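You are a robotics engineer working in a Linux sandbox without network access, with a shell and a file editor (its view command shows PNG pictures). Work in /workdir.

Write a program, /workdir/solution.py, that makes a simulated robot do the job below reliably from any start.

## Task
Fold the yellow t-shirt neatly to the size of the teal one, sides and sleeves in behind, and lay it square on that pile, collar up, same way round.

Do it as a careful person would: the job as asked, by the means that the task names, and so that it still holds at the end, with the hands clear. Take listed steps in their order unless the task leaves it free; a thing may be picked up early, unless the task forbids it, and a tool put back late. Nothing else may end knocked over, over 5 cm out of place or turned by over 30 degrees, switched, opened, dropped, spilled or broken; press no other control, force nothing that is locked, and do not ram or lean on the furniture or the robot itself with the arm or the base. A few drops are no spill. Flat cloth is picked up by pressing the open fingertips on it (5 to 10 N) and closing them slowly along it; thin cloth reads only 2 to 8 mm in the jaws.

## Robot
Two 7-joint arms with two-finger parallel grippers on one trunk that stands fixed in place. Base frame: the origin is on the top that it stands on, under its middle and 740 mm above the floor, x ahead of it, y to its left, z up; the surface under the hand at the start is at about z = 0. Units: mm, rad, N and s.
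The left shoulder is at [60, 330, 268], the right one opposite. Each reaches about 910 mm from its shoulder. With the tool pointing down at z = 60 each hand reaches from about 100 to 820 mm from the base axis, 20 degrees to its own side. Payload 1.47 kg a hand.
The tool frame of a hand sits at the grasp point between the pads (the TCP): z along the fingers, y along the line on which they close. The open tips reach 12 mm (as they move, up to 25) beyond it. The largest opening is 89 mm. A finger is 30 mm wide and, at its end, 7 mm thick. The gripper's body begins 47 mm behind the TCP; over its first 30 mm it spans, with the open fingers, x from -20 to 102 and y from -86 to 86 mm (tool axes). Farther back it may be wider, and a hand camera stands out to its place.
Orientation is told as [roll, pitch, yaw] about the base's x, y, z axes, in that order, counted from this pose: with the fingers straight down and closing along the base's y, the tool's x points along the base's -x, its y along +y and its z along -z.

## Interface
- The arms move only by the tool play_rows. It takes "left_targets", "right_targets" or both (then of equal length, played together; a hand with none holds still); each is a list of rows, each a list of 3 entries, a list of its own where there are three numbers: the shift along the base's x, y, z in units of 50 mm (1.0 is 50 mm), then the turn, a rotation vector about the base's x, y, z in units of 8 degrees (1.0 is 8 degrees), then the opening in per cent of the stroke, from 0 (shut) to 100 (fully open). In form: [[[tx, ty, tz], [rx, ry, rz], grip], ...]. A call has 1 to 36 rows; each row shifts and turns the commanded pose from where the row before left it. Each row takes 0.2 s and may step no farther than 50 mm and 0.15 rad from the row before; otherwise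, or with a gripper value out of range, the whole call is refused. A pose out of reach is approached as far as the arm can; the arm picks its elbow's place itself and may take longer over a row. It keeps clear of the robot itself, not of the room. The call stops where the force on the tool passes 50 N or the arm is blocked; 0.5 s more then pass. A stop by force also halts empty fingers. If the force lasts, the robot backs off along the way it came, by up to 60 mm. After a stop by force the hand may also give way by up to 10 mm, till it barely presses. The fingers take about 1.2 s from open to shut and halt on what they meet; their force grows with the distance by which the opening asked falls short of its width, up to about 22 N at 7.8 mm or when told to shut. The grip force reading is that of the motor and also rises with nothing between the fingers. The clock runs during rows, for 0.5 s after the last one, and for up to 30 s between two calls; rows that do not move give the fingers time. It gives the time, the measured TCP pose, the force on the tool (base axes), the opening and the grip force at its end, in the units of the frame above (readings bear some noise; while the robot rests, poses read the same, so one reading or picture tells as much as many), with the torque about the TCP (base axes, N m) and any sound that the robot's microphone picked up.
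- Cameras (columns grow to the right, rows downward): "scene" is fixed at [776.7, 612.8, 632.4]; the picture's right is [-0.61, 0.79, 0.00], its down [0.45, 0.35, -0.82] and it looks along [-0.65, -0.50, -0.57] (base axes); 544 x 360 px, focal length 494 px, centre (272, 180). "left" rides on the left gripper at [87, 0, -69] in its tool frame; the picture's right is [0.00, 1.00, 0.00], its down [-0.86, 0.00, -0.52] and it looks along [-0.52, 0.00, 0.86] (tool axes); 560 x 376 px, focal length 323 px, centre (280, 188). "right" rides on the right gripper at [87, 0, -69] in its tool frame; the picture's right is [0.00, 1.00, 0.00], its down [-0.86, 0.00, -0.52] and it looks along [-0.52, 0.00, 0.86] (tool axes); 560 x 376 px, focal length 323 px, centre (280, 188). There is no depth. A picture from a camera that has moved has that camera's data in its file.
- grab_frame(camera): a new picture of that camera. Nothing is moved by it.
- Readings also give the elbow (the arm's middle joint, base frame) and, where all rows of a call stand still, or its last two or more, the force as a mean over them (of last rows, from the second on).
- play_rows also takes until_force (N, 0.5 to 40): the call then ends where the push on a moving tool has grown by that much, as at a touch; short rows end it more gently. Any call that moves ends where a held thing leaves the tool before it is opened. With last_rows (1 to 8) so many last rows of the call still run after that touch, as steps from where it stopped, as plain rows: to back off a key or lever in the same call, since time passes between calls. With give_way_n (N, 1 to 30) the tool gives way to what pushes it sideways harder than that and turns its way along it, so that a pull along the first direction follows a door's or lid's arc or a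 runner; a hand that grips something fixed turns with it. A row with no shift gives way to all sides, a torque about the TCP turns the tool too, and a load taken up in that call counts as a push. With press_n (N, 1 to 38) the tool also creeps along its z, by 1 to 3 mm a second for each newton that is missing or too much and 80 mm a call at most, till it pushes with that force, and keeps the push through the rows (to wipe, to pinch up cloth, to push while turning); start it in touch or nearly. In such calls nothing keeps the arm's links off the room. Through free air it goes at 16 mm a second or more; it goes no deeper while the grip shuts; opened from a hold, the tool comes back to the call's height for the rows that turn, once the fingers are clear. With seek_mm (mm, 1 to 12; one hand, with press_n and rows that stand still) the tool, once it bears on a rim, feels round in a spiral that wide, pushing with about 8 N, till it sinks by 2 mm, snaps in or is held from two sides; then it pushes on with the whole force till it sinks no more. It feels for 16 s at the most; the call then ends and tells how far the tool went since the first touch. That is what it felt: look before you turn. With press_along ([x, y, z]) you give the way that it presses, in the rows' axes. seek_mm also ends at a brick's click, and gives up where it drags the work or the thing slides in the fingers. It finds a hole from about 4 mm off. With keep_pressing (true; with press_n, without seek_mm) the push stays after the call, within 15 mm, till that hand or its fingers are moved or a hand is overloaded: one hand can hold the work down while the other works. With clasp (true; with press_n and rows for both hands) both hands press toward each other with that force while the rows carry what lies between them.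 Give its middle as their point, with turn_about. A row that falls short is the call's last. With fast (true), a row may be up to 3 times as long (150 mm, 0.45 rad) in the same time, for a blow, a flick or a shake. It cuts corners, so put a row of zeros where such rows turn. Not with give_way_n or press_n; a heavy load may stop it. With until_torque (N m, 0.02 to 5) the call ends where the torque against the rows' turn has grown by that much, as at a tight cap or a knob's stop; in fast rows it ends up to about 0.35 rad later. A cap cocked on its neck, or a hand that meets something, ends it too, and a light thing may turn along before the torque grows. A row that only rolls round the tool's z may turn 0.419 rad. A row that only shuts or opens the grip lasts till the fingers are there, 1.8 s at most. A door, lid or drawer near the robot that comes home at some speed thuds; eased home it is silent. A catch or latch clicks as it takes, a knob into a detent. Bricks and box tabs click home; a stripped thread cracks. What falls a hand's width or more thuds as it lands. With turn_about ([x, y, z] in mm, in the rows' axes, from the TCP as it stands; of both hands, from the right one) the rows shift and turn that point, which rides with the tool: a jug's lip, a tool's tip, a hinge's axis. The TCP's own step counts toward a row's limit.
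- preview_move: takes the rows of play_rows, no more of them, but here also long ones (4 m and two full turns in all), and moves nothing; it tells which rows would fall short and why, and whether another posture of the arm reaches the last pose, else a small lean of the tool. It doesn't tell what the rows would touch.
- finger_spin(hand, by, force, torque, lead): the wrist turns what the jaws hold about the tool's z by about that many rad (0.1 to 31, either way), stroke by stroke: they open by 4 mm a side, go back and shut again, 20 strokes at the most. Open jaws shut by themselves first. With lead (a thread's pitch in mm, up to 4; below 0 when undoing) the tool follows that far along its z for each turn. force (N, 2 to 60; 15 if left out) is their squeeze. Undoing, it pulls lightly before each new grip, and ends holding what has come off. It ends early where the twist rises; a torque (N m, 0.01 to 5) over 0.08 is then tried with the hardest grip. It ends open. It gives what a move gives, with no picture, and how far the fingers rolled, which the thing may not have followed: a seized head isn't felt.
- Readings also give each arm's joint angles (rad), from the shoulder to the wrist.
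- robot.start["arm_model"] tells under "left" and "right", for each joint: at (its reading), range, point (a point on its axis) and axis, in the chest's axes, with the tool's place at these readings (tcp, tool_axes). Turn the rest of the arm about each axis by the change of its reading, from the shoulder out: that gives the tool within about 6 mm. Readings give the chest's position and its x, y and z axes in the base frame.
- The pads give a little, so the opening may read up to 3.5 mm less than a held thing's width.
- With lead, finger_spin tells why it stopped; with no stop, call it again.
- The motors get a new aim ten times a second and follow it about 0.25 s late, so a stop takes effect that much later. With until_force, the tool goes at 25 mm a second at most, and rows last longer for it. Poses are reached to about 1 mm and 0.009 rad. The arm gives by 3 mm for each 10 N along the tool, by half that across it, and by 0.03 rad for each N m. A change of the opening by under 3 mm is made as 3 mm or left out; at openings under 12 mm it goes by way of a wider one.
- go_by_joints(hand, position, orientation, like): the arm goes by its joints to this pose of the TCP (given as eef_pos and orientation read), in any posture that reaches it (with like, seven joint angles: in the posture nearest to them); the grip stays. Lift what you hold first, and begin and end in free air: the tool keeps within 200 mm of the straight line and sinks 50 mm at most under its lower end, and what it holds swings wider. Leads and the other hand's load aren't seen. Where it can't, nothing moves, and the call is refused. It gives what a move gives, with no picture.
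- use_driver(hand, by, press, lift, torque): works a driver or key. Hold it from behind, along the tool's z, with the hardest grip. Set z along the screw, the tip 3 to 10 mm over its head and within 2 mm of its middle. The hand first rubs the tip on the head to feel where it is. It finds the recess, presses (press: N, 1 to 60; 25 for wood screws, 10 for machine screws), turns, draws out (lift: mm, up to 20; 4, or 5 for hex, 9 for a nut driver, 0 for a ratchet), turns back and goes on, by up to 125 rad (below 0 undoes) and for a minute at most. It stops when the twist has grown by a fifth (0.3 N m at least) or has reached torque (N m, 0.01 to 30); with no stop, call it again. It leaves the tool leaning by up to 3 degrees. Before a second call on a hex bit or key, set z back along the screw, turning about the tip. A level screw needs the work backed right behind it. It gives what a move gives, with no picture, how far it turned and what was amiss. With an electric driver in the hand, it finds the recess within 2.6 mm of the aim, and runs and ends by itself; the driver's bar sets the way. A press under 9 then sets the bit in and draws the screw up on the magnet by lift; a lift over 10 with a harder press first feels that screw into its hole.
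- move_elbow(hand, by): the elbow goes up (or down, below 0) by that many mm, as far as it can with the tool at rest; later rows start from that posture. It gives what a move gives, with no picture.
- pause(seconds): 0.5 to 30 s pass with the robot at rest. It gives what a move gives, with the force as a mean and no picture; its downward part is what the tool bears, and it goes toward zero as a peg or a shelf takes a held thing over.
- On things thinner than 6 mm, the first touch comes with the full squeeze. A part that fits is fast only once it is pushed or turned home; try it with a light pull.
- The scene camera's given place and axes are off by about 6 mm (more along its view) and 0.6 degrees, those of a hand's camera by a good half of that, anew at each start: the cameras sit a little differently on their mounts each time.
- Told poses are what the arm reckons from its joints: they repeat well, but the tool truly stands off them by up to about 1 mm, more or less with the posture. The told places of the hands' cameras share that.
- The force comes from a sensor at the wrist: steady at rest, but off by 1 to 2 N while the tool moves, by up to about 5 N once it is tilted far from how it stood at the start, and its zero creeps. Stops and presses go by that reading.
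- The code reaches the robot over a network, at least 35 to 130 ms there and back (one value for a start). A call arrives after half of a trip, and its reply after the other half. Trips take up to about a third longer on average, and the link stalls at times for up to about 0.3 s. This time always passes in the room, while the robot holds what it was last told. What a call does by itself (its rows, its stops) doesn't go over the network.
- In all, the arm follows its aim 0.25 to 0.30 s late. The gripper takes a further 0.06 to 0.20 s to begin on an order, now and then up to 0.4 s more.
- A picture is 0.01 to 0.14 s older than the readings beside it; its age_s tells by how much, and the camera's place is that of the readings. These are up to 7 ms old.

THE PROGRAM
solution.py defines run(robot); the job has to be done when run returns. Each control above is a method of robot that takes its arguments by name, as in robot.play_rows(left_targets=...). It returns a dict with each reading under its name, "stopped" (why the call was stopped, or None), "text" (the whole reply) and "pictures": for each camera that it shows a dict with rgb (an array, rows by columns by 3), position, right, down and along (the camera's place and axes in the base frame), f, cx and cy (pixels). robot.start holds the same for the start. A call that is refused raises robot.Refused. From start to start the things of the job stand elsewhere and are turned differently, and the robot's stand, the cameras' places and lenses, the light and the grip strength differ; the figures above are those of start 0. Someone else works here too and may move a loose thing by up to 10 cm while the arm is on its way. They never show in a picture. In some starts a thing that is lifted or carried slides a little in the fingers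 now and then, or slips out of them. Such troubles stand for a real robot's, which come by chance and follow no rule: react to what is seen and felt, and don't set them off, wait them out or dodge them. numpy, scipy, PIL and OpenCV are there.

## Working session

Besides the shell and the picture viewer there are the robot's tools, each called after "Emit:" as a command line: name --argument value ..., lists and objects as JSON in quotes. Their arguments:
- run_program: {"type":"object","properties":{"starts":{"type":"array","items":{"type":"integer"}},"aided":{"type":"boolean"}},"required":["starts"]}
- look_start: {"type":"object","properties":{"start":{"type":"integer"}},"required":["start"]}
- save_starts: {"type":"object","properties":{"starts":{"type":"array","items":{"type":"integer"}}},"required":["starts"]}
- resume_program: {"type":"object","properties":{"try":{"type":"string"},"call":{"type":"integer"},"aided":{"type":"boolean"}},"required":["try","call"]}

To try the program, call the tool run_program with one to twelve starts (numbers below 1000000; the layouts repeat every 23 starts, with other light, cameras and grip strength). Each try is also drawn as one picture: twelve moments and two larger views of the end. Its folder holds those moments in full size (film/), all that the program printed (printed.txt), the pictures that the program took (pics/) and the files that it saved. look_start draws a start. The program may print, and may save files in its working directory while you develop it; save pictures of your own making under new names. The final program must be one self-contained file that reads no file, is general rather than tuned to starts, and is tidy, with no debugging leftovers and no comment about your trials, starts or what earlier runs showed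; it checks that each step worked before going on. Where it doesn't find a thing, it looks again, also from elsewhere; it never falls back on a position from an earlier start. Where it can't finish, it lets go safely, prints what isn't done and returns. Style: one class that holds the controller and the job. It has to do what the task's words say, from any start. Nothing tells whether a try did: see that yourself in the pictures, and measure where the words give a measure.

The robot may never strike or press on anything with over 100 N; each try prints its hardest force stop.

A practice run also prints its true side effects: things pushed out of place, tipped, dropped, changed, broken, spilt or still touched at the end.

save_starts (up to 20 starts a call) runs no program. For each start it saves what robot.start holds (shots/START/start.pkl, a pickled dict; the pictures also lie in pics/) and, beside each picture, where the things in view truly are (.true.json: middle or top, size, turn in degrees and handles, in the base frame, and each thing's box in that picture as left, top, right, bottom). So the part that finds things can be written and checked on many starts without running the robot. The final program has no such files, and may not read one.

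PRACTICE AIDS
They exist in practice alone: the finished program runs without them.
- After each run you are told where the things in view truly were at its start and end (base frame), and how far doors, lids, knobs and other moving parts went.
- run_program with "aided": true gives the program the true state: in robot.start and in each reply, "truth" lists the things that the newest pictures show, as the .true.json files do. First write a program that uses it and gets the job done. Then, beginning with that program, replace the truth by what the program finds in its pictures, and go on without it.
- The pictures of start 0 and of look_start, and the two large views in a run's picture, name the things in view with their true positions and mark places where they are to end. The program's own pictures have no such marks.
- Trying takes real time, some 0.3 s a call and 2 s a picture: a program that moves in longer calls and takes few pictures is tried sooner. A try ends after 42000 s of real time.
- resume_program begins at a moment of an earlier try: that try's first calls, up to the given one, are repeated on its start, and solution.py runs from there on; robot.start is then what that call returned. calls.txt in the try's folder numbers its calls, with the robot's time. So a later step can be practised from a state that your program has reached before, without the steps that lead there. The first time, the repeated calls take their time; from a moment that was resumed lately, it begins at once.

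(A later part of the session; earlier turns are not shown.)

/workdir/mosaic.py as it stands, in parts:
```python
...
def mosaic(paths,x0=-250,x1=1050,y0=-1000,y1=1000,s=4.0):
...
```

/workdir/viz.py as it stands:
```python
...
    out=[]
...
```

View /workdir/view/a.png

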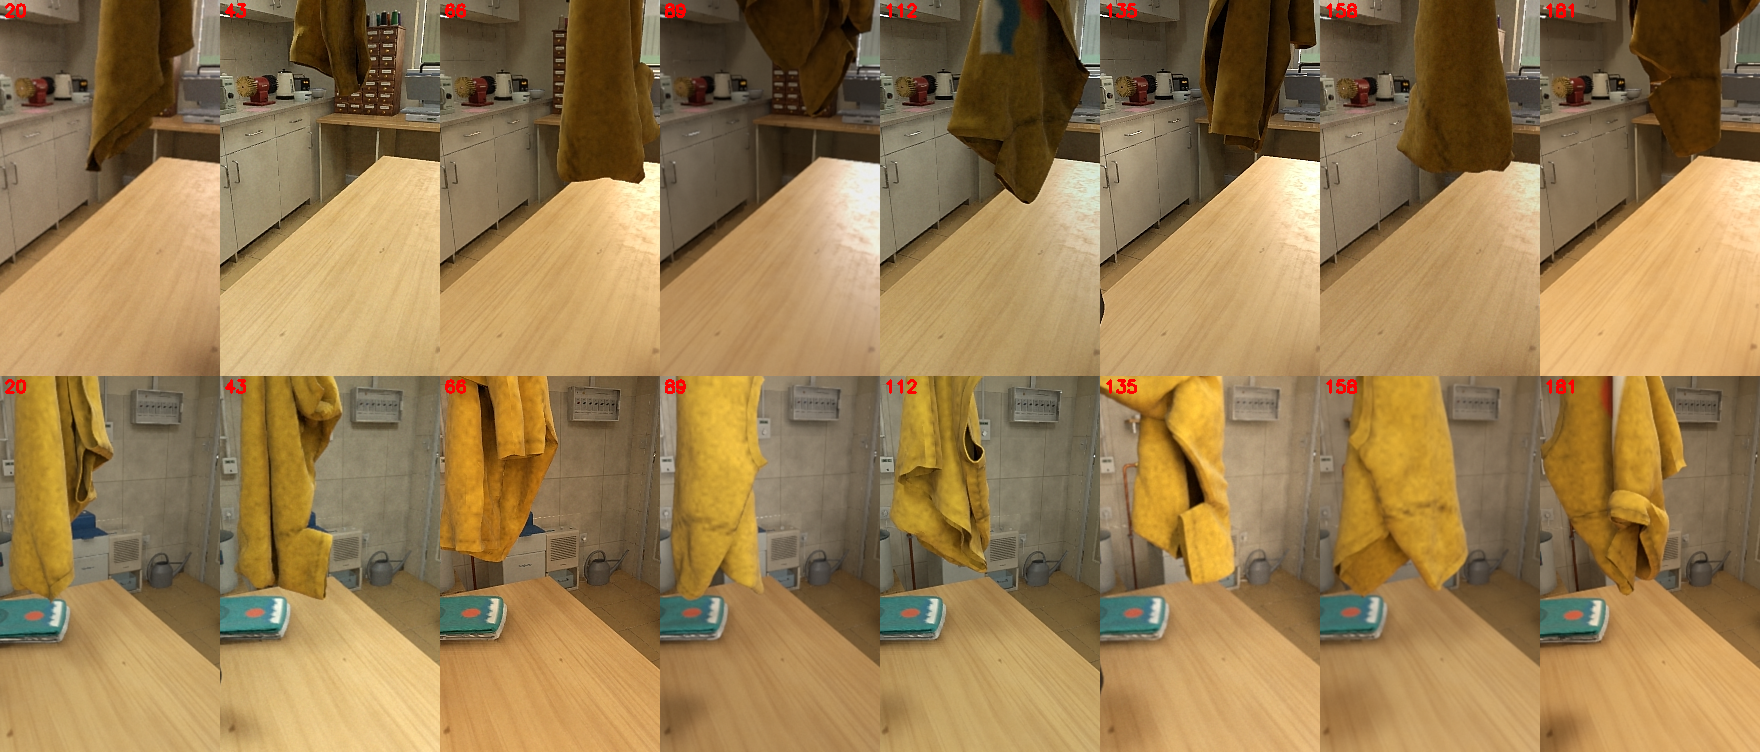

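```bash
cd /workdir; ls -l --time-style=full-iso runs/006_start181/{solution.py,log.txt,film.png} | cut -c30-; python3 -c "
from viz import *
def both(s,x0,x1,y0,y1,z=3):
    ps=sorted(glob.glob(f'runs/006_start{s}/pics/*.png'))
    a,b=[ortho(load(p),x0,x1,y0,y1,1,z) for p in ps[-3:-1]]
    im=np.where((a.astype(int).sum(2)<230)[...,None],b,a)
    im=np.ascontiguousarray(im)
    for x in range(200,x1,100): cv2.line(im,(0,x-x0),(12,x-x0),(255,0,0),1)
    for y in range(-400,y1,100): cv2.line(im,(y-y0,0),(y-y0,12),(255,0,0),1)
    return im
ims=[both(s,120,540,-400,200) for s in (112,135,250)]
ps=sorted(glob.glob(f'runs/006_start112/pics/*.png'))
ims.append(ortho(load(ps[3]),180,600,0,600,1,40))
sheet(ims,2,'view/a.png')
"
```

```text
710 1970-01-01 00:00:00.000000000 +0000 runs/006_start181/film.png
769 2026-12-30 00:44:24.277198023 +0000 runs/006_start181/log.txt
712 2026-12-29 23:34:20.781680651 +0000 runs/006_start181/solution.py
```

View /workdir/view/a.png

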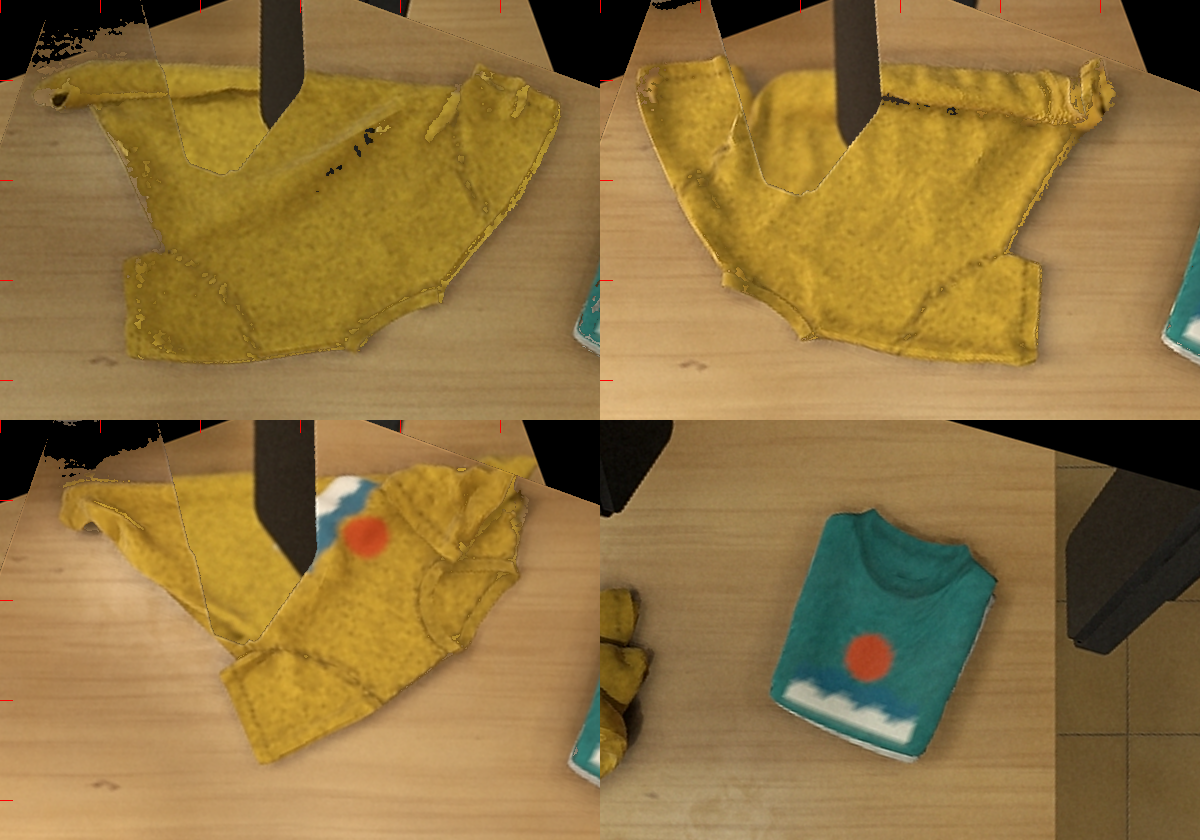

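```bash
cd /workdir; ls -la; cat base.py; cat exp.py
```

```text
total 80
drwxr-xr-x  7 agent agent 4096 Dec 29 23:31 .
drwxr-xr-x 22 root  root  4096 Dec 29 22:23 ..
-rw-r--r--  1 agent agent 4882 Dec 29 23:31 base.py
-rw-r--r--  1 agent agent 4830 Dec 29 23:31 exp.py
-rw-r--r--  1 agent agent 1497 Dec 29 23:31 mock0.py
-rw-r--r--  1 agent agent 2643 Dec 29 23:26 mon.log
-rw-r--r--  1 agent agent   91 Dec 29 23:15 mon.sh
-rw-r--r--  1 agent agent 1171 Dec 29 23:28 mosaic.py
drwxr-xr-x  2 agent agent 4096 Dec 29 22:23 pics
drwxr-xr-x 28 agent agent 4096 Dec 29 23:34 runs
drwxr-xr-x 28 agent agent 4096 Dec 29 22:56 shots
-rw-r--r--  1 agent agent 9712 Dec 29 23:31 solution.py
drwxr-xr-x  3 agent agent 4096 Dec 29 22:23 start0
drwxr-xr-x  2 agent agent 4096 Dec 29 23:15 view
-rw-r--r--  1 agent agent 1164 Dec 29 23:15 viz.py
  -> F3 hem to collar -> F4 one hand pinches bottom fold, lifts, lays on the pile (flip), correct. Placement planner needed for tight layouts. Build local cloth sim (JIT) for logic.
import time
import numpy as np
import cv2
from scipy.spatial.transform import Rotation as Rot

DOWN = np.diag([-1.0, 1.0, -1.0])
HANDS = ("left", "right")


def tool(yaw=0.0, pitch=0.0, roll=0.0):
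    return Rot.from_euler("xyz", [roll, pitch, yaw], degrees=True).as_matrix() @ DOWN


def hand(az=0.0, tilt=0.0, spin=0.0):
    return (Rot.from_euler("z", az, degrees=True) * Rot.from_euler("y", -tilt, degrees=True)
            * Rot.from_euler("z", 180 + spin, degrees=True)).as_matrix() @ DOWN


SHOULDER = {"left": np.array([60.0, 330, 268]), "right": np.array([60.0, -330, 268])}


def bearing(h, p):
    return np.degrees(np.arctan2(p[1] - SHOULDER[h][1], p[0] - SHOULDER[h][0]))


def near_az(az, ref, period=180.0):
    return ref + (az - ref + period / 2) % period - period / 2


def yellow(pic, base=0.35):
    a = cv2.GaussianBlur(pic["rgb"].astype(np.float32), (0, 0), 1) + 4
    gb, rg = np.log(a[..., 1] / a[..., 2]), np.log(a[..., 0] / a[..., 1])
    f = gb - 0.7 * rg
    return ((f > base + 0.3) & (rg > 0.03) & (a[..., 0] > 30)).astype(np.uint8)


def to_plane(pic, uv, z):
    uv = np.asarray(uv, float) + 0.5
    d = pic["along"] + np.multiply.outer((uv[..., 0] - pic["cx"]) / pic["f"], pic["right"]) \
        + np.multiply.outer((uv[..., 1] - pic["cy"]) / pic["f"], pic["down"])
    return pic["position"] + d * ((z - pic["position"][2]) / d[..., 2])[..., None]


class Base:
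    def __init__(self, robot):
        self.robot = robot
        self.r = robot.start
        self.grip = {h: (100.0 if self.r[h + "_gripper_width"] > 20 else 0.0) for h in HANDS}
        self.t0 = time.time()
        self.n = 0
        self.f = open("log.txt", "w")
        self.truth = None

    def say(self, *a):
        print(*a, file=self.f, flush=True)

    def natural(self, ps, tilt=31):
        paths = {}
        for h in HANDS:
            j7 = np.degrees(self.r[h + "_joint angles"][6]) * (1 if h == "right" else -1)
            az = near_az(bearing(h, ps[h]), 180 + j7, 360)
            p0 = self.pos(h)
            paths[h] = [((p0 + ps[h]) / 2, hand((180 + az) / 2, 0)), (ps[h], hand(az, tilt))]
        self.path(paths)

    def pos(self, h):
        return np.array(self.r[h + "_eef_pos"], float)

    def rot(self, h):
        return Rot.from_euler("xyz", self.r[h + "_orientation"]).as_matrix() @ DOWN

    def log(self, tag=""):
        r = self.r
        self.say(f"[{time.time()-self.t0:6.0f} | {r['time']:6.1f}] {tag} stop={(r['stopped'] or '')[:70]}")
        for h in HANDS:
            self.say("    ", h, r[h + "_eef_pos"], "F", r[h + "_contact_force"], "w", r[h + "_gripper_width"], r[h + "_grasp_force"], "q", r[h + "_joint angles"])
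        self.note_truth(r)
        if self.truth:
            self.say("     T", {k: v for k, v in self.truth.items() if k not in ("box", "name")})

    def note_truth(self, r):
        for t in r.get("truth", []) or []:
            if "yellow" in t["name"]:
                self.truth = t

    def play(self, rows, **kw):
        args = {h + "_targets": v for h, v in rows.items()}
        self.r = self.robot.play_rows(**args, **kw)
        for h, v in rows.items():
            self.grip[h] = v[-1][2]
        self.note_truth(self.r)
        return self.r

    def path(self, paths, step=45.0, turn=0.14, hold=0, **kw):
        """paths: hand -> list of (pos, R or None, grip or None); all of the same length"""
        rows = {h: [] for h in paths}
        cur = {h: (self.pos(h), self.rot(h), self.grip[h]) for h in paths}
        for k in range(len(next(iter(paths.values())))):
            seg = {}
            n = 1
            for h in paths:
                p, R, g = (list(paths[h][k]) + [None, None])[:3]
                p = cur[h][0] if p is None else np.array(p, float)
                R = cur[h][1] if R is None else R
                g = cur[h][2] if g is None else g
                d = p - cur[h][0]
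                w = Rot.from_matrix(R @ cur[h][1].T).as_rotvec()
                n = max(n, int(np.ceil(np.linalg.norm(d) / step)), int(np.ceil(np.linalg.norm(w) / turn)))
                seg[h] = (d, w, g)
                cur[h] = (p, R, g)
            for h, (d, w, g) in seg.items():
                rows[h] += [[(d / n / 50).tolist(), (np.degrees(w) / n / 8).tolist(), float(g)]] * n
        for h in rows:
            rows[h] += [[[0, 0, 0], [0, 0, 0], rows[h][-1][2]]] * hold
        total = len(next(iter(rows.values())))
        for i in range(0, total, 36):
            self.play({h: v[i:i + 36] for h, v in rows.items()}, **kw)
            if self.r["stopped"]:
                break
        return self.r

    def go(self, h, p=None, R=None, g=None, **kw):
        return self.path({h: [(p, R, g)]}, **kw)

    def look(self, cam, name=None):
        r = self.robot.grab_frame(camera=cam)
        self.note_truth(r)
        self.r["truth"] = r.get("truth")
        return r["pictures"][cam]

def pinch(b, h, p, close_dir, width, z0=45, frm=None):
    az = near_az(close_dir + 90, bearing(h, p) if frm is None else frm)
    g = width / 0.89
    b.path({h: [([p[0], p[1], z0 + 50], hand(az), g), ([p[0], p[1], z0], None, g)]})
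    b.go(h, [p[0], p[1], 10], until_force=4)
    b.log("touch")
    rows = [[[0, 0, 0], [0, 0, 0], float(x)] for x in np.linspace(g, 0, 5)[1:]]
    b.play({h: rows}, press_n=7)
    b.log("shut")


def bottom(b):
    t = b.truth
    return min(p[2] for p in t["own_corners"] + t["corners"] + [t["neck"]])


def run(robot):
    import os
    k = (int(os.getcwd().split("start")[-1]) - 20) // 23 % 12
    b = Base(robot)
    b.log("start")
    b.natural({"left": np.array([420., 230, 450]), "right": np.array([400., -250, 450])})
    b.log("natural")
    b.look("left"); b.look("right")
    if k == 0:
        for g in (100, 75, 50, 25, 0):
            b.go("right", [400, -450, 45], hand(0), g, hold=4)
            b.go("right", [400, -450, 0], until_force=5)
            b.log(f"bare {g}")
            b.go("right", [400, -450, 45])
        b.go("right", [400, -350, 200])
    c = np.array(b.truth["centre"][:2]); shift = c - [456, -63]
    tip = np.array([[345, 14], [468, -178], [571, -83], [440, 30]][k % 4]) + shift
    d = (tip - c) / np.linalg.norm(tip - c)
    rad = np.degrees(np.arctan2(d[1], d[0]))
    along = k // 4 == 1
    shake = k // 4 == 2
    b.say("exp", k, "tip", tip, "along", along, "shake", shake)
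    side = {"left": 1, "right": -1}
    b.go("left", [330, 330, 380], hand(-65, 100))
    pinch(b, "right", tip - d * (12 if along else 20), rad + (0 if along else 90), 55, z0=55)
    h, o = "right", "left"
    for rnd in range(2):
        s = side[h]
        top = np.array([420, -40, 720.])
        p = b.pos(h)
        if rnd == 0:
            b.path({h: [(p + [0, 0, 250],), (top, hand(bearing(h, top), 55))]}, hold=2)
        else:
            b.path({h: [(p + [0, 0, 250], None), (top, hand(bearing(h, top), 55))],
                    o: [([300, -400, 420], hand(20, 60)), ([330, -400, 380], hand(65, 100))]}, hold=2)
        b.log("hang")
        b.look(o); b.look("scene")
        if shake:
            rows = [[[0, 0, z], [0, 0, 0], 0] for z in (-2.6, 0, 2.6, 0, -2.6, 0, 2.6, 0)]
            b.play({h: rows}, fast=True)
            b.log("shaken")
            b.look(o)
        zb = bottom(b)
        length = b.pos(h)[2] - zb
        b.say("length", length)
        down1 = top - [0, 0, max(zb - 10, 0)]
        lay = min(200, length * 0.5)
        end = np.array([400, -40 + s * (lay + 90), down1[2] - lay])
        see = np.array([400, -40 - s * 60, 260.])
        b.path({h: [(down1, hand(bearing(h, down1), 40)), (end, hand(bearing(h, end), 20))],
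                o: [([350, -40 - s * 300, 380], hand(s * 55, 70)), (see, hand(s * 50, 31))]})
        b.log("tail")
        pic = b.look(o); b.look("scene")
        m = yellow(pic)
        n, lab, st, _ = cv2.connectedComponentsWithStats(m)
        if n < 2:
            b.say("no cloth"); return
        v, u = np.nonzero(lab == 1 + np.argmax(st[1:, 4]))
        P = to_plane(pic, np.stack([u, v], 1), 6)[:, :2]
        dist = np.linalg.norm(P - end[:2], axis=1) - 1e4 * (-s * (P[:, 1] - end[1]) < 60)
        tip = P[np.argmax(dist)]
        near = P[np.linalg.norm(P - tip, axis=1) < 45]
        d = tip - near.mean(0); d /= np.linalg.norm(d)
        rad = np.degrees(np.arctan2(d[1], d[0]))
        b.say("tail tip", tip, rad)
        pinch(b, o, tip - d * (12 if along else 20), rad + (0 if along else 90), 55, z0=42, frm=near_az(-s * 60, bearing(o, tip), 360))
        if rnd == 0:
            b.path({h: [(None, None, 100)]}, hold=2)
            h, o = o, h
    L, R = b.pos("left"), b.pos("right")
    half = (length - 60) / 2
    b.path({"left": [(L,), ([560, -120 + half, 470], hand(-30, 35))], "right": [(R + [0, 0, 150],), ([560, -120 - half, 470], hand(30, 35))]})
    b.log("pair")
    b.look("scene")
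    b.path({"left": [(b.pos("left") + [0, 40, 0],)], "right": [(b.pos("right") - [0, 40, 0],)]}, until_force=3)
    b.log("taut")
    b.look("scene"); b.look("left"); b.look("right")
    zb = bottom(b)
    L, R = b.pos("left"), b.pos("right")
    dz = max(zb - 10, 0)
    b.path({"left": [(L - [0, 5, dz], hand(-20, 20)), ([220, L[1] - 5, 45], hand(0, 0))],
            "right": [(R - [0, -5, dz], hand(20, 20)), ([220, R[1] + 5, 45], hand(0, 0))]})
    b.log("laid")
    b.path({"left": [(None, None, 70)], "right": [(None, None, 70)]}, hold=3)
    b.path({"left": [(b.pos("left") + [0, 0, 100], None, 100), ([480, 60, 480], hand(-20, 31))],
            "right": [(b.pos("right") + [0, 0, 100], None, 100), ([480, -280, 480], hand(20, 31))]})
    b.log("clear")
    b.look("left"); b.look("right"); b.look("scene")
    robot.pause(seconds=1); b.log("p1")
    robot.pause(seconds=1); b.log("p2")
```

```bash
cd /workdir; cat viz.py; cat mosaic.py; cat mock0.py; ls runs view; ls runs/006_start20; cat shots/0/pics/*scene*.true.json | head -80
```

```text
import json,numpy as np,cv2,glob,os
def load(p):
    j=json.load(open(p[:-4]+'.json')); j={k:(np.array(v) if isinstance(v,list) else v) for k,v in j.items()}
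    j['rgb']=cv2.imread(p)[:,:,::-1].copy(); return j
def proj(c,P):
    d=np.asarray(P,float)-c['position']; z=d@c['along']
    return np.stack([c['cx']+c['f']*(d@c['right'])/z,c['cy']+c['f']*(d@c['down'])/z],-1)
def ortho(c,x0,x1,y0,y1,s=1.0,z=0):
    # image: rows = x (growing down), cols = y (growing right)
    X,Y=np.meshgrid(np.arange(x0,x1,s),np.arange(y0,y1,s),indexing='ij')
    uv=proj(c,np.stack([X,Y,np.full_like(X,z)],-1).astype(float)).astype(np.float32)
    return cv2.remap(c['rgb'],uv[...,0]-.5,uv[...,1]-.5,cv2.INTER_CUBIC)
def sheet(ims,cols,path,size=None,labels=None):
    out=[]
    for i,m in enumerate(ims):
        m=m if size is None else cv2.resize(m,size,interpolation=cv2.INTER_AREA)
        m=np.ascontiguousarray(m)
        if labels: cv2.putText(m,str(labels[i]),(4,16),0,.55,(255,0,0),2)
        out.append(m)
    while len(out)%cols: out.append(np.zeros_like(out[0]))
    cv2.imwrite(path,np.vstack([np.hstack(out[i:i+cols]) for i in range(0,len(out),cols)])[:,:,::-1])
from viz import *
import sys
def mosaic(paths,x0=-250,x1=1050,y0=-1000,y1=1000,s=4.0):
    acc=None
    for p in paths:
        c=load(p)
        m=np.full(c['rgb'].shape[:2],255,np.uint8)
        if 'scene' not in p:
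            cv2.fillPoly(m,[np.array([[40,376],[115,240],[160,240],[175,320],[150,376]]),np.array([[520,376],[450,240],[405,240],[390,320],[415,376]])],0)
        o=ortho(c,x0,x1,y0,y1,s).astype(np.float32)
        d=cv2.distanceTransform(np.pad(m,1),cv2.DIST_L2,3)[1:-1,1:-1]
        w=ortho(dict(c,rgb=d),x0,x1,y0,y1,s).clip(0)**3
        acc=(o*w[...,None],w) if acc is None else (acc[0]+o*w[...,None],acc[1]+w)
    im=(acc[0]/np.maximum(acc[1],1e-6)[...,None]).astype(np.uint8)
    for x in range(-200,1001,200): cv2.line(im,(0,int((x-x0)/s)),(im.shape[1],int((x-x0)/s)),(0,0,255) if x==0 else (90,90,90),1)
    for y in range(-800,801,200): cv2.line(im,(int((y-y0)/s),0),(int((y-y0)/s),im.shape[0]),(0,0,255) if y==0 else (90,90,90),1)
    return im
if __name__=='__main__':
    S=[0,1,2,3,4,5,6,7,10,11,12,22]
    ims=[mosaic([p for p in sorted(glob.glob(f'runs/005_start{s}/pics/*.png'))[3:9]]) for s in S]
    sheet(ims,3,'view/a.png',labels=S)
import pickle,copy,json,os,sys,numpy as np
from scipy.spatial.transform import Rotation as Rot
import viz
class M:
    class Refused(Exception): pass
    def __init__(s):
        s.start=pickle.load(open('/workdir/shots/20/start.pkl','rb'))
        s.start['truth']=json.load(open('/workdir/shots/20/pics/000_scene.true.json'))['things']
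        s.r=copy.deepcopy(s.start); s.pic=viz.load('/workdir/runs/004_start20/pics/003_right.png')
    def play_rows(s,left_targets=None,right_targets=None,**kw):
        json.dumps([left_targets,right_targets,kw])
        for h,t in(('left',left_targets),('right',right_targets)):
            if t is None: continue
            assert 1<=len(t)<=36
            for d,w,g in t:
                k=3 if kw.get('fast') else 1
                assert np.linalg.norm(d)<=k and np.linalg.norm(w)*8<=k*8.59 and 0<=g<=100
                s.r[h+'_eef_pos']=list(np.round(np.array(s.r[h+'_eef_pos'])+np.array(d)*50,1).tolist())
                s.r[h+'_orientation']=(Rot.from_rotvec(np.radians(w)*8)*Rot.from_euler('xyz',s.r[h+'_orientation'])).as_euler('xyz').tolist()
        s.r['time']+=len(left_targets or right_targets)*.2+.5
        return dict(s.r)
    def grab_frame(s,camera): return dict(s.r,pictures={camera:s.pic})
    def pause(s,seconds): return dict(s.r)
sys.path.insert(0,'/workdir')
import solution
for st in (20,135,227):
    os.makedirs(f'/tmp/m/start{st}',exist_ok=True); os.chdir(f'/tmp/m/start{st}')
    m=M(); solution.run(m); print(m.r['time'])
runs:
002_start1
004_start20
005_start0
005_start1
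005_start10
005_start11
005_start12
005_start2
005_start22
005_start3
005_start4
005_start5
005_start6
005_start7
006_start112
006_start135
006_start158
006_start181
006_start20
006_start204
006_start227
006_start250
006_start273
006_start43
006_start66
006_start89

view:
a.png
starts0.png
starts12.png
starts16.png
starts20.png
starts4.png
starts8.png
calls.txt
film
film.png
log.txt
pics
printed.txt
solution.py
{"time_s": 0.0, "things": [{"name": "yellow t-shirt", "centre": [306.0, 346.0, 26.0], "corners": [[178.0, 387.0, 7.0], [321.0, 232.0, 8.0], [422.0, 360.0, 5.0], [329.0, 443.0, 31.0]], "top_z": 73.0, "own_corners": [[287.0, 344.0, 1.0], [342.0, 306.0, 1.0], [377.0, 283.0, 5.0], [215.0, 384.0, 1.0]], "lies_open": 0.24, "neck": [355.0, 241.0, 1.0], "box": [234, 264, 391, 360]}, {"name": "folded teal t-shirt", "centre": [184.0, 638.0, 31.0], "size": [189.0, 229.0, 21.0], "yaw": 84.0, "tilt": 0, "foot_top_z": [21.0, 42.0], "box": [453, 279, 544, 360]}, {"name": "folded white t-shirt", "centre": [187.0, 651.0, 10.0], "size": [189.0, 229.0, 21.0], "yaw": 82.0, "tilt": 0, "foot_top_z": [-2.0, 22.0]}]}
```

View /workdir/runs/006_start112/film.png

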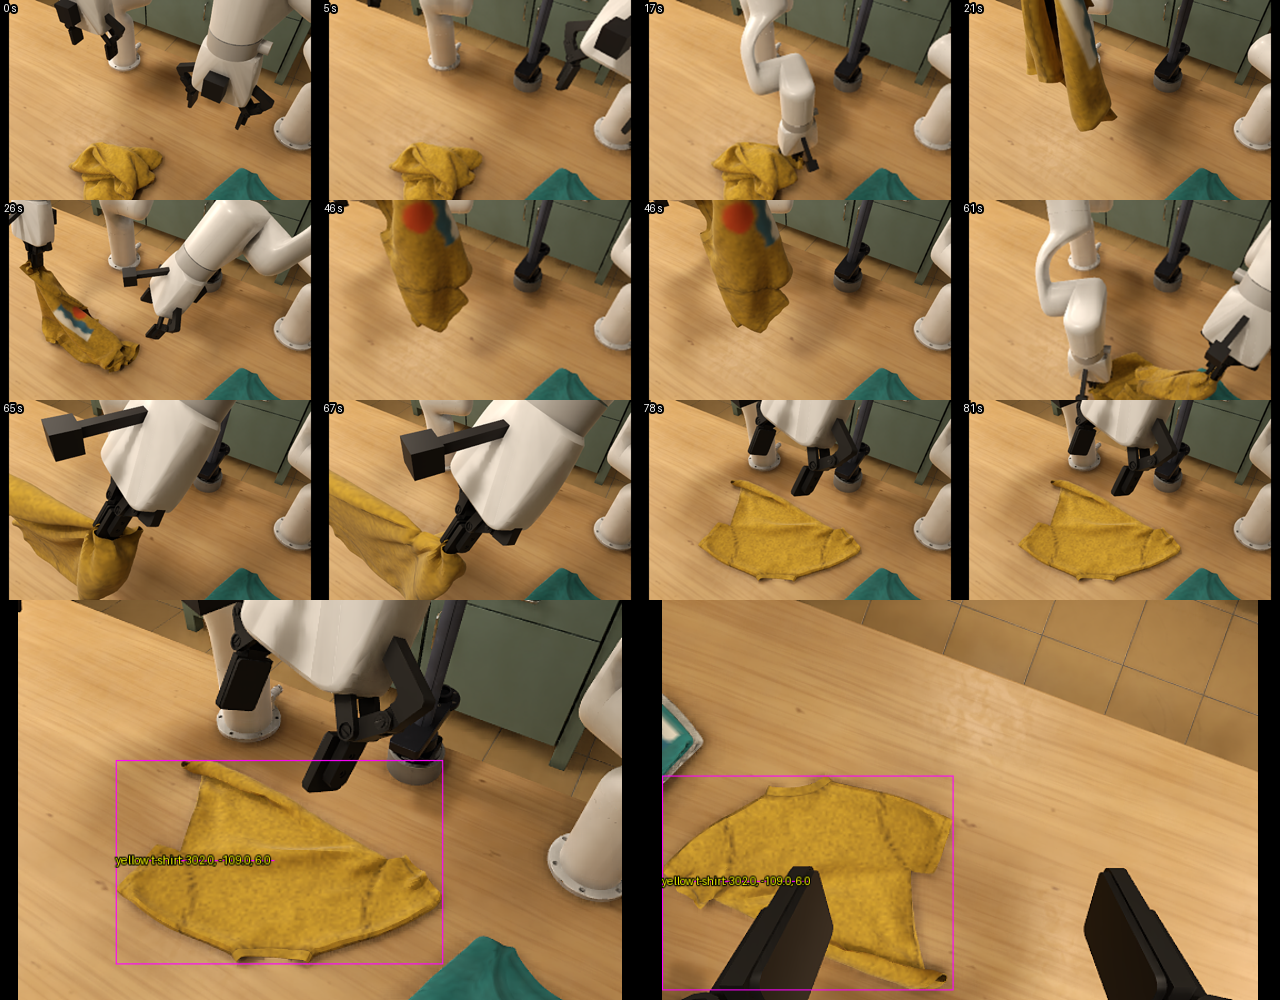

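```bash
cd /workdir; python3 -c "
from viz import *
import mosaic
S=[20,43,66,89,112,135,158,181,204,227,250,273]
ims=[]
for s in S:
    ps=sorted(glob.glob(f'runs/006_start{s}/pics/*.png'))[-3:-1]
    ims.append(mosaic.mosaic(ps,100,760,-480,240,1.5))
sheet(ims,4,'view/a.png',labels=S)
"; cat runs/006_start112/log.txt | grep -v '^  ' ; cat runs/006_start112/calls.txt | head -50
```

```text
[     0 |    0.0] start stop=
[    18 |    5.0] natural stop=
exp 4 tip [345.  14.] along True shake False
[   259 |   13.4] touch stop=stopped in row 1 (right hand): the force on the tool changed by as muc
[   597 |   16.6] shut stop=
[   986 |   20.9] hang stop=
length 448.70000000000005
[  1361 |   25.5] tail stop=
tail tip [394.72223409 -44.12521772] 86.1416561364716
[  1712 |   29.8] touch stop=stopped in row 1 (left hand): the force on the tool changed by as much
[  2460 |   37.5] shut stop=
[  3083 |   45.6] hang stop=
length 455.6
[  3201 |   49.6] tail stop=
tail tip [462.36104542 -15.05777742] -67.36826449494116
[  3342 |   53.8] touch stop=stopped in row 1 (right hand): the force on the tool changed by as muc
[  3720 |   60.8] shut stop=
[  3875 |   64.7] pair stop=
[  3957 |   67.0] taut stop=
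[  4124 |   71.6] laid stop=
[  4194 |   77.5] clear stop=
[  4202 |   77.5] p1 stop=
[  4205 |   77.5] p2 stop=
1 5.0 s play_rows
2 5.2 s grab_frame
3 5.3 s grab_frame
4 8.1 s play_rows
5 11.2 s play_rows
6 13.4 s play_rows
7 16.6 s play_rows
8 20.9 s play_rows
9 21.0 s grab_frame
10 21.1 s grab_frame
11 25.5 s play_rows
12 25.6 s grab_frame
13 25.7 s grab_frame
14 28.1 s play_rows
15 29.8 s play_rows
16 37.5 s play_rows
17 40.5 s play_rows
18 45.6 s play_rows
19 45.7 s grab_frame
20 45.8 s grab_frame
21 49.6 s play_rows
22 49.8 s grab_frame
23 49.9 s grab_frame
24 52.1 s play_rows
25 53.8 s play_rows
26 60.8 s play_rows
27 64.7 s play_rows
28 64.8 s grab_frame
29 67.0 s play_rows
30 67.1 s grab_frame
31 67.2 s grab_frame
32 67.4 s grab_frame
33 71.6 s play_rows
34 74.1 s play_rows
35 77.5 s play_rows
36 77.6 s grab_frame
37 77.7 s grab_frame
38 77.8 s grab_frame
39 79.4 s pause
40 81.0 s pause
```

View /workdir/view/a.png

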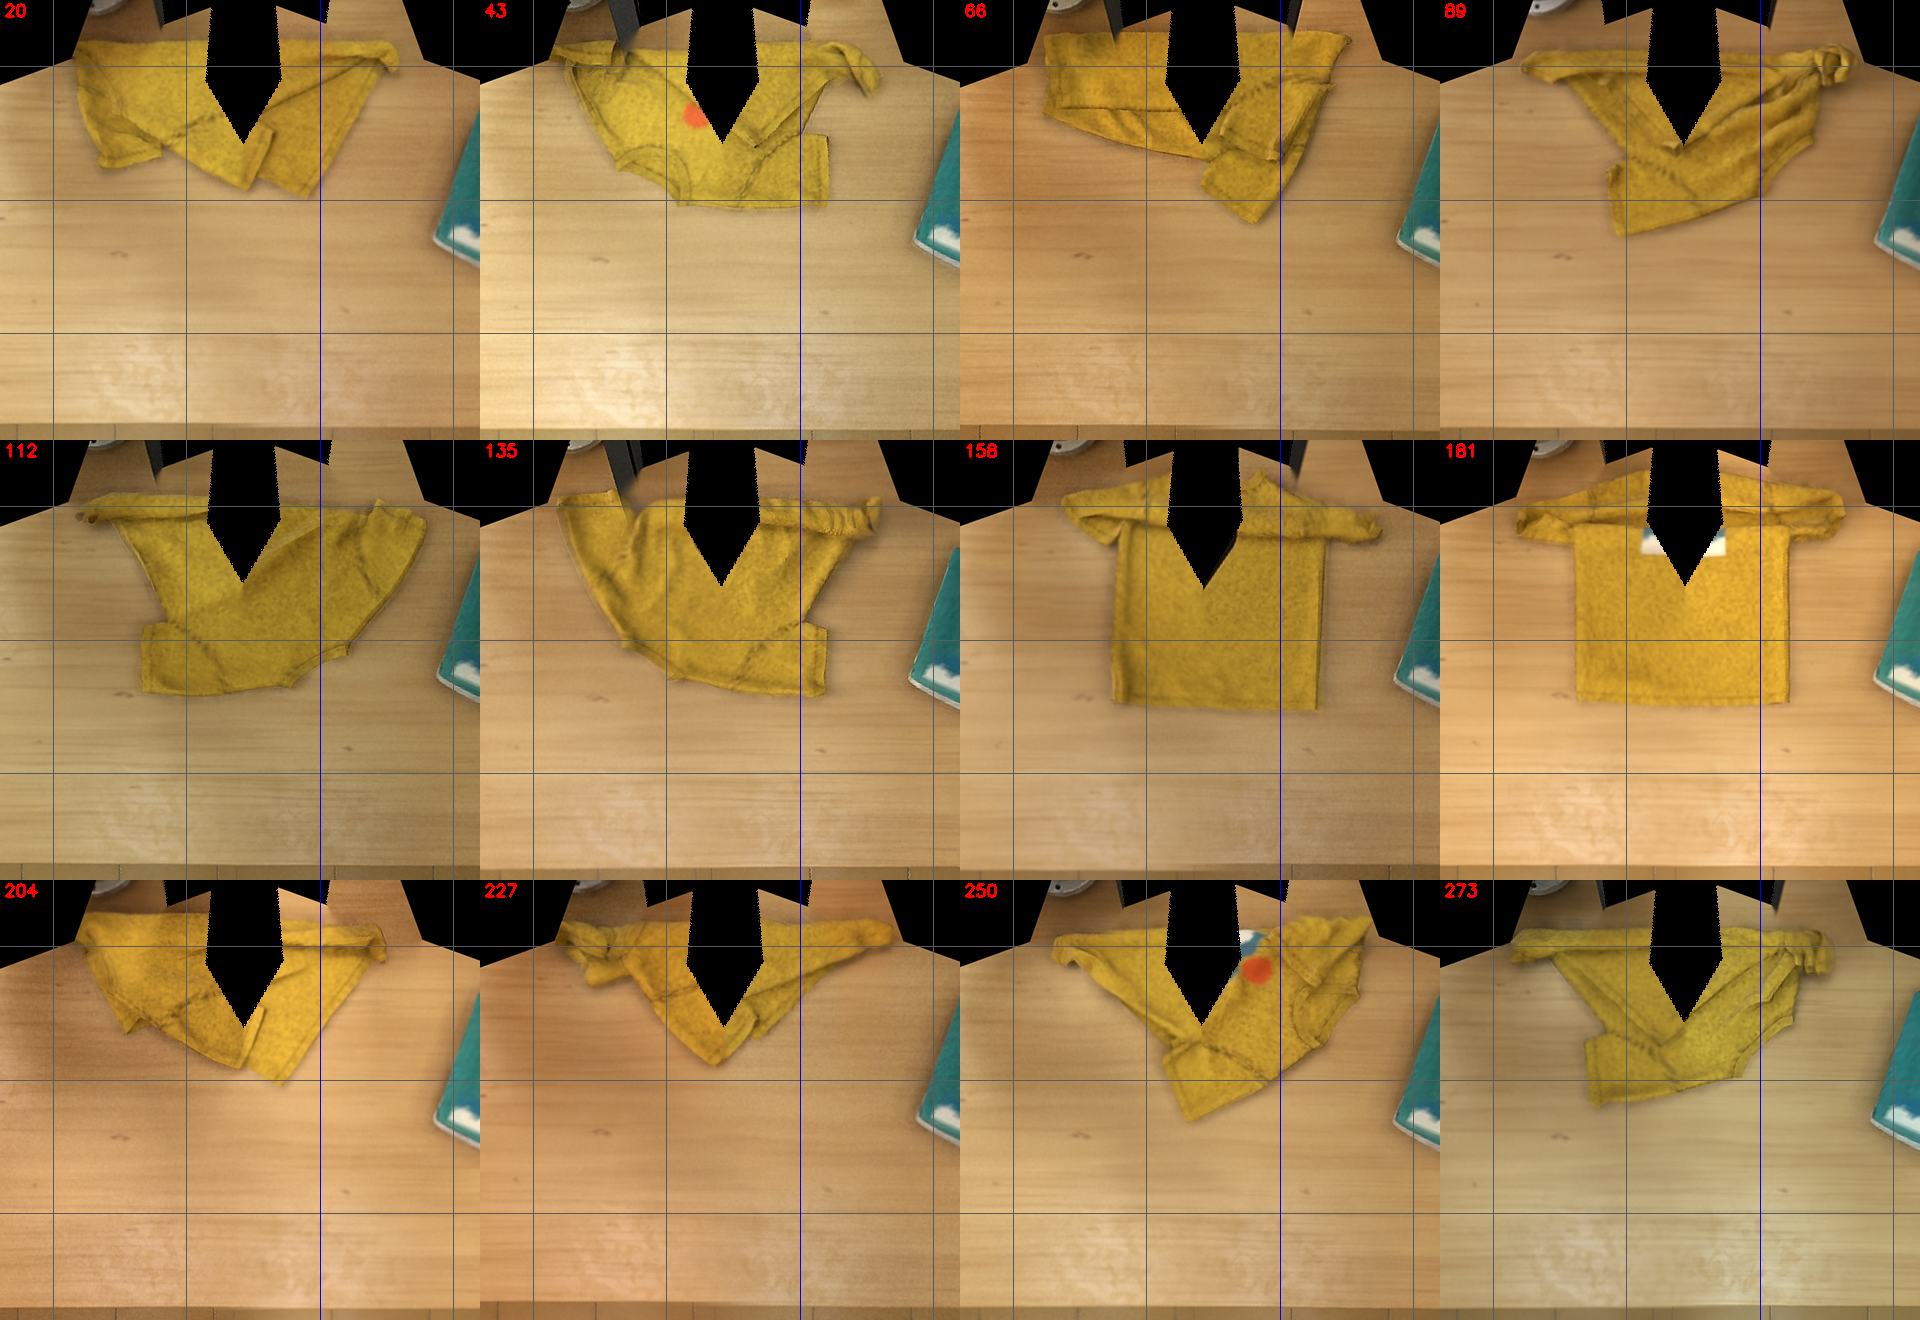

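```bash
cd /workdir; python3 mosaic.py; python3 - <<'E'
import json,glob
for s in range(23):
    T={}
    for f in glob.glob(f'shots/{s}/pics/*.true.json'):
        for t in json.load(open(f))['things']: T[t['name']]=t
    y=T.get('yellow t-shirt',{}); p=T.get('folded teal t-shirt',{})
    print(s,y.get('centre'),p.get('centre'),p.get('yaw'),[k for k in T if 'shirt' not in k])
E
```

```text
0 [306.0, 346.0, 26.0] [184.0, 638.0, 31.0] 84.0 []
1 [243.0, -49.0, 26.0] [367.0, 271.0, 31.0] 97.0 []
2 [199.0, 34.0, 26.0] [312.0, -186.0, 31.0] -68.0 []
3 [225.0, 75.0, 26.0] [304.0, -201.0, 31.0] -64.0 []
4 [464.0, -140.0, 26.0] None None []
5 [268.0, -6.0, 26.0] [575.0, 128.0, 31.0] 61.0 []
6 [196.0, 563.0, 26.0] None None []
7 [217.0, -10.0, 26.0] [394.0, 234.0, 31.0] 17.0 []
8 [318.0, -33.0, 26.0] [569.0, 172.0, 31.0] 24.0 []
9 [307.0, -45.0, 26.0] [475.0, 235.0, 31.0] 47.0 []
10 [514.0, 243.0, 26.0] [758.0, 391.0, 31.0] 48.0 []
11 [298.0, 454.0, 26.0] [393.0, 777.0, 31.0] 86.0 []
12 [210.0, 34.0, 26.0] [384.0, 165.0, 31.0] 49.0 []
13 [498.0, 171.0, 26.0] None None []
14 [407.0, 448.0, 26.0] [443.0, 637.0, 31.0] 72.0 []
15 [483.0, 151.0, 26.0] [652.0, 505.0, 31.0] 50.0 []
16 [521.0, 102.0, 26.0] None None []
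17 [250.0, 57.0, 26.0] [493.0, 236.0, 31.0] 48.0 []
18 [494.0, -40.0, 26.0] [511.0, 227.0, 31.0] 103.0 []
19 [467.0, -49.0, 26.0] [349.0, 222.0, 31.0] 83.0 []
20 [456.0, -63.0, 26.0] [392.0, 281.0, 31.0] 68.0 []
21 [310.0, -70.0, 26.0] [458.0, 259.0, 31.0] 56.0 []
22 [221.0, -8.0, 26.0] [277.0, 266.0, 31.0] 90.0 []
```

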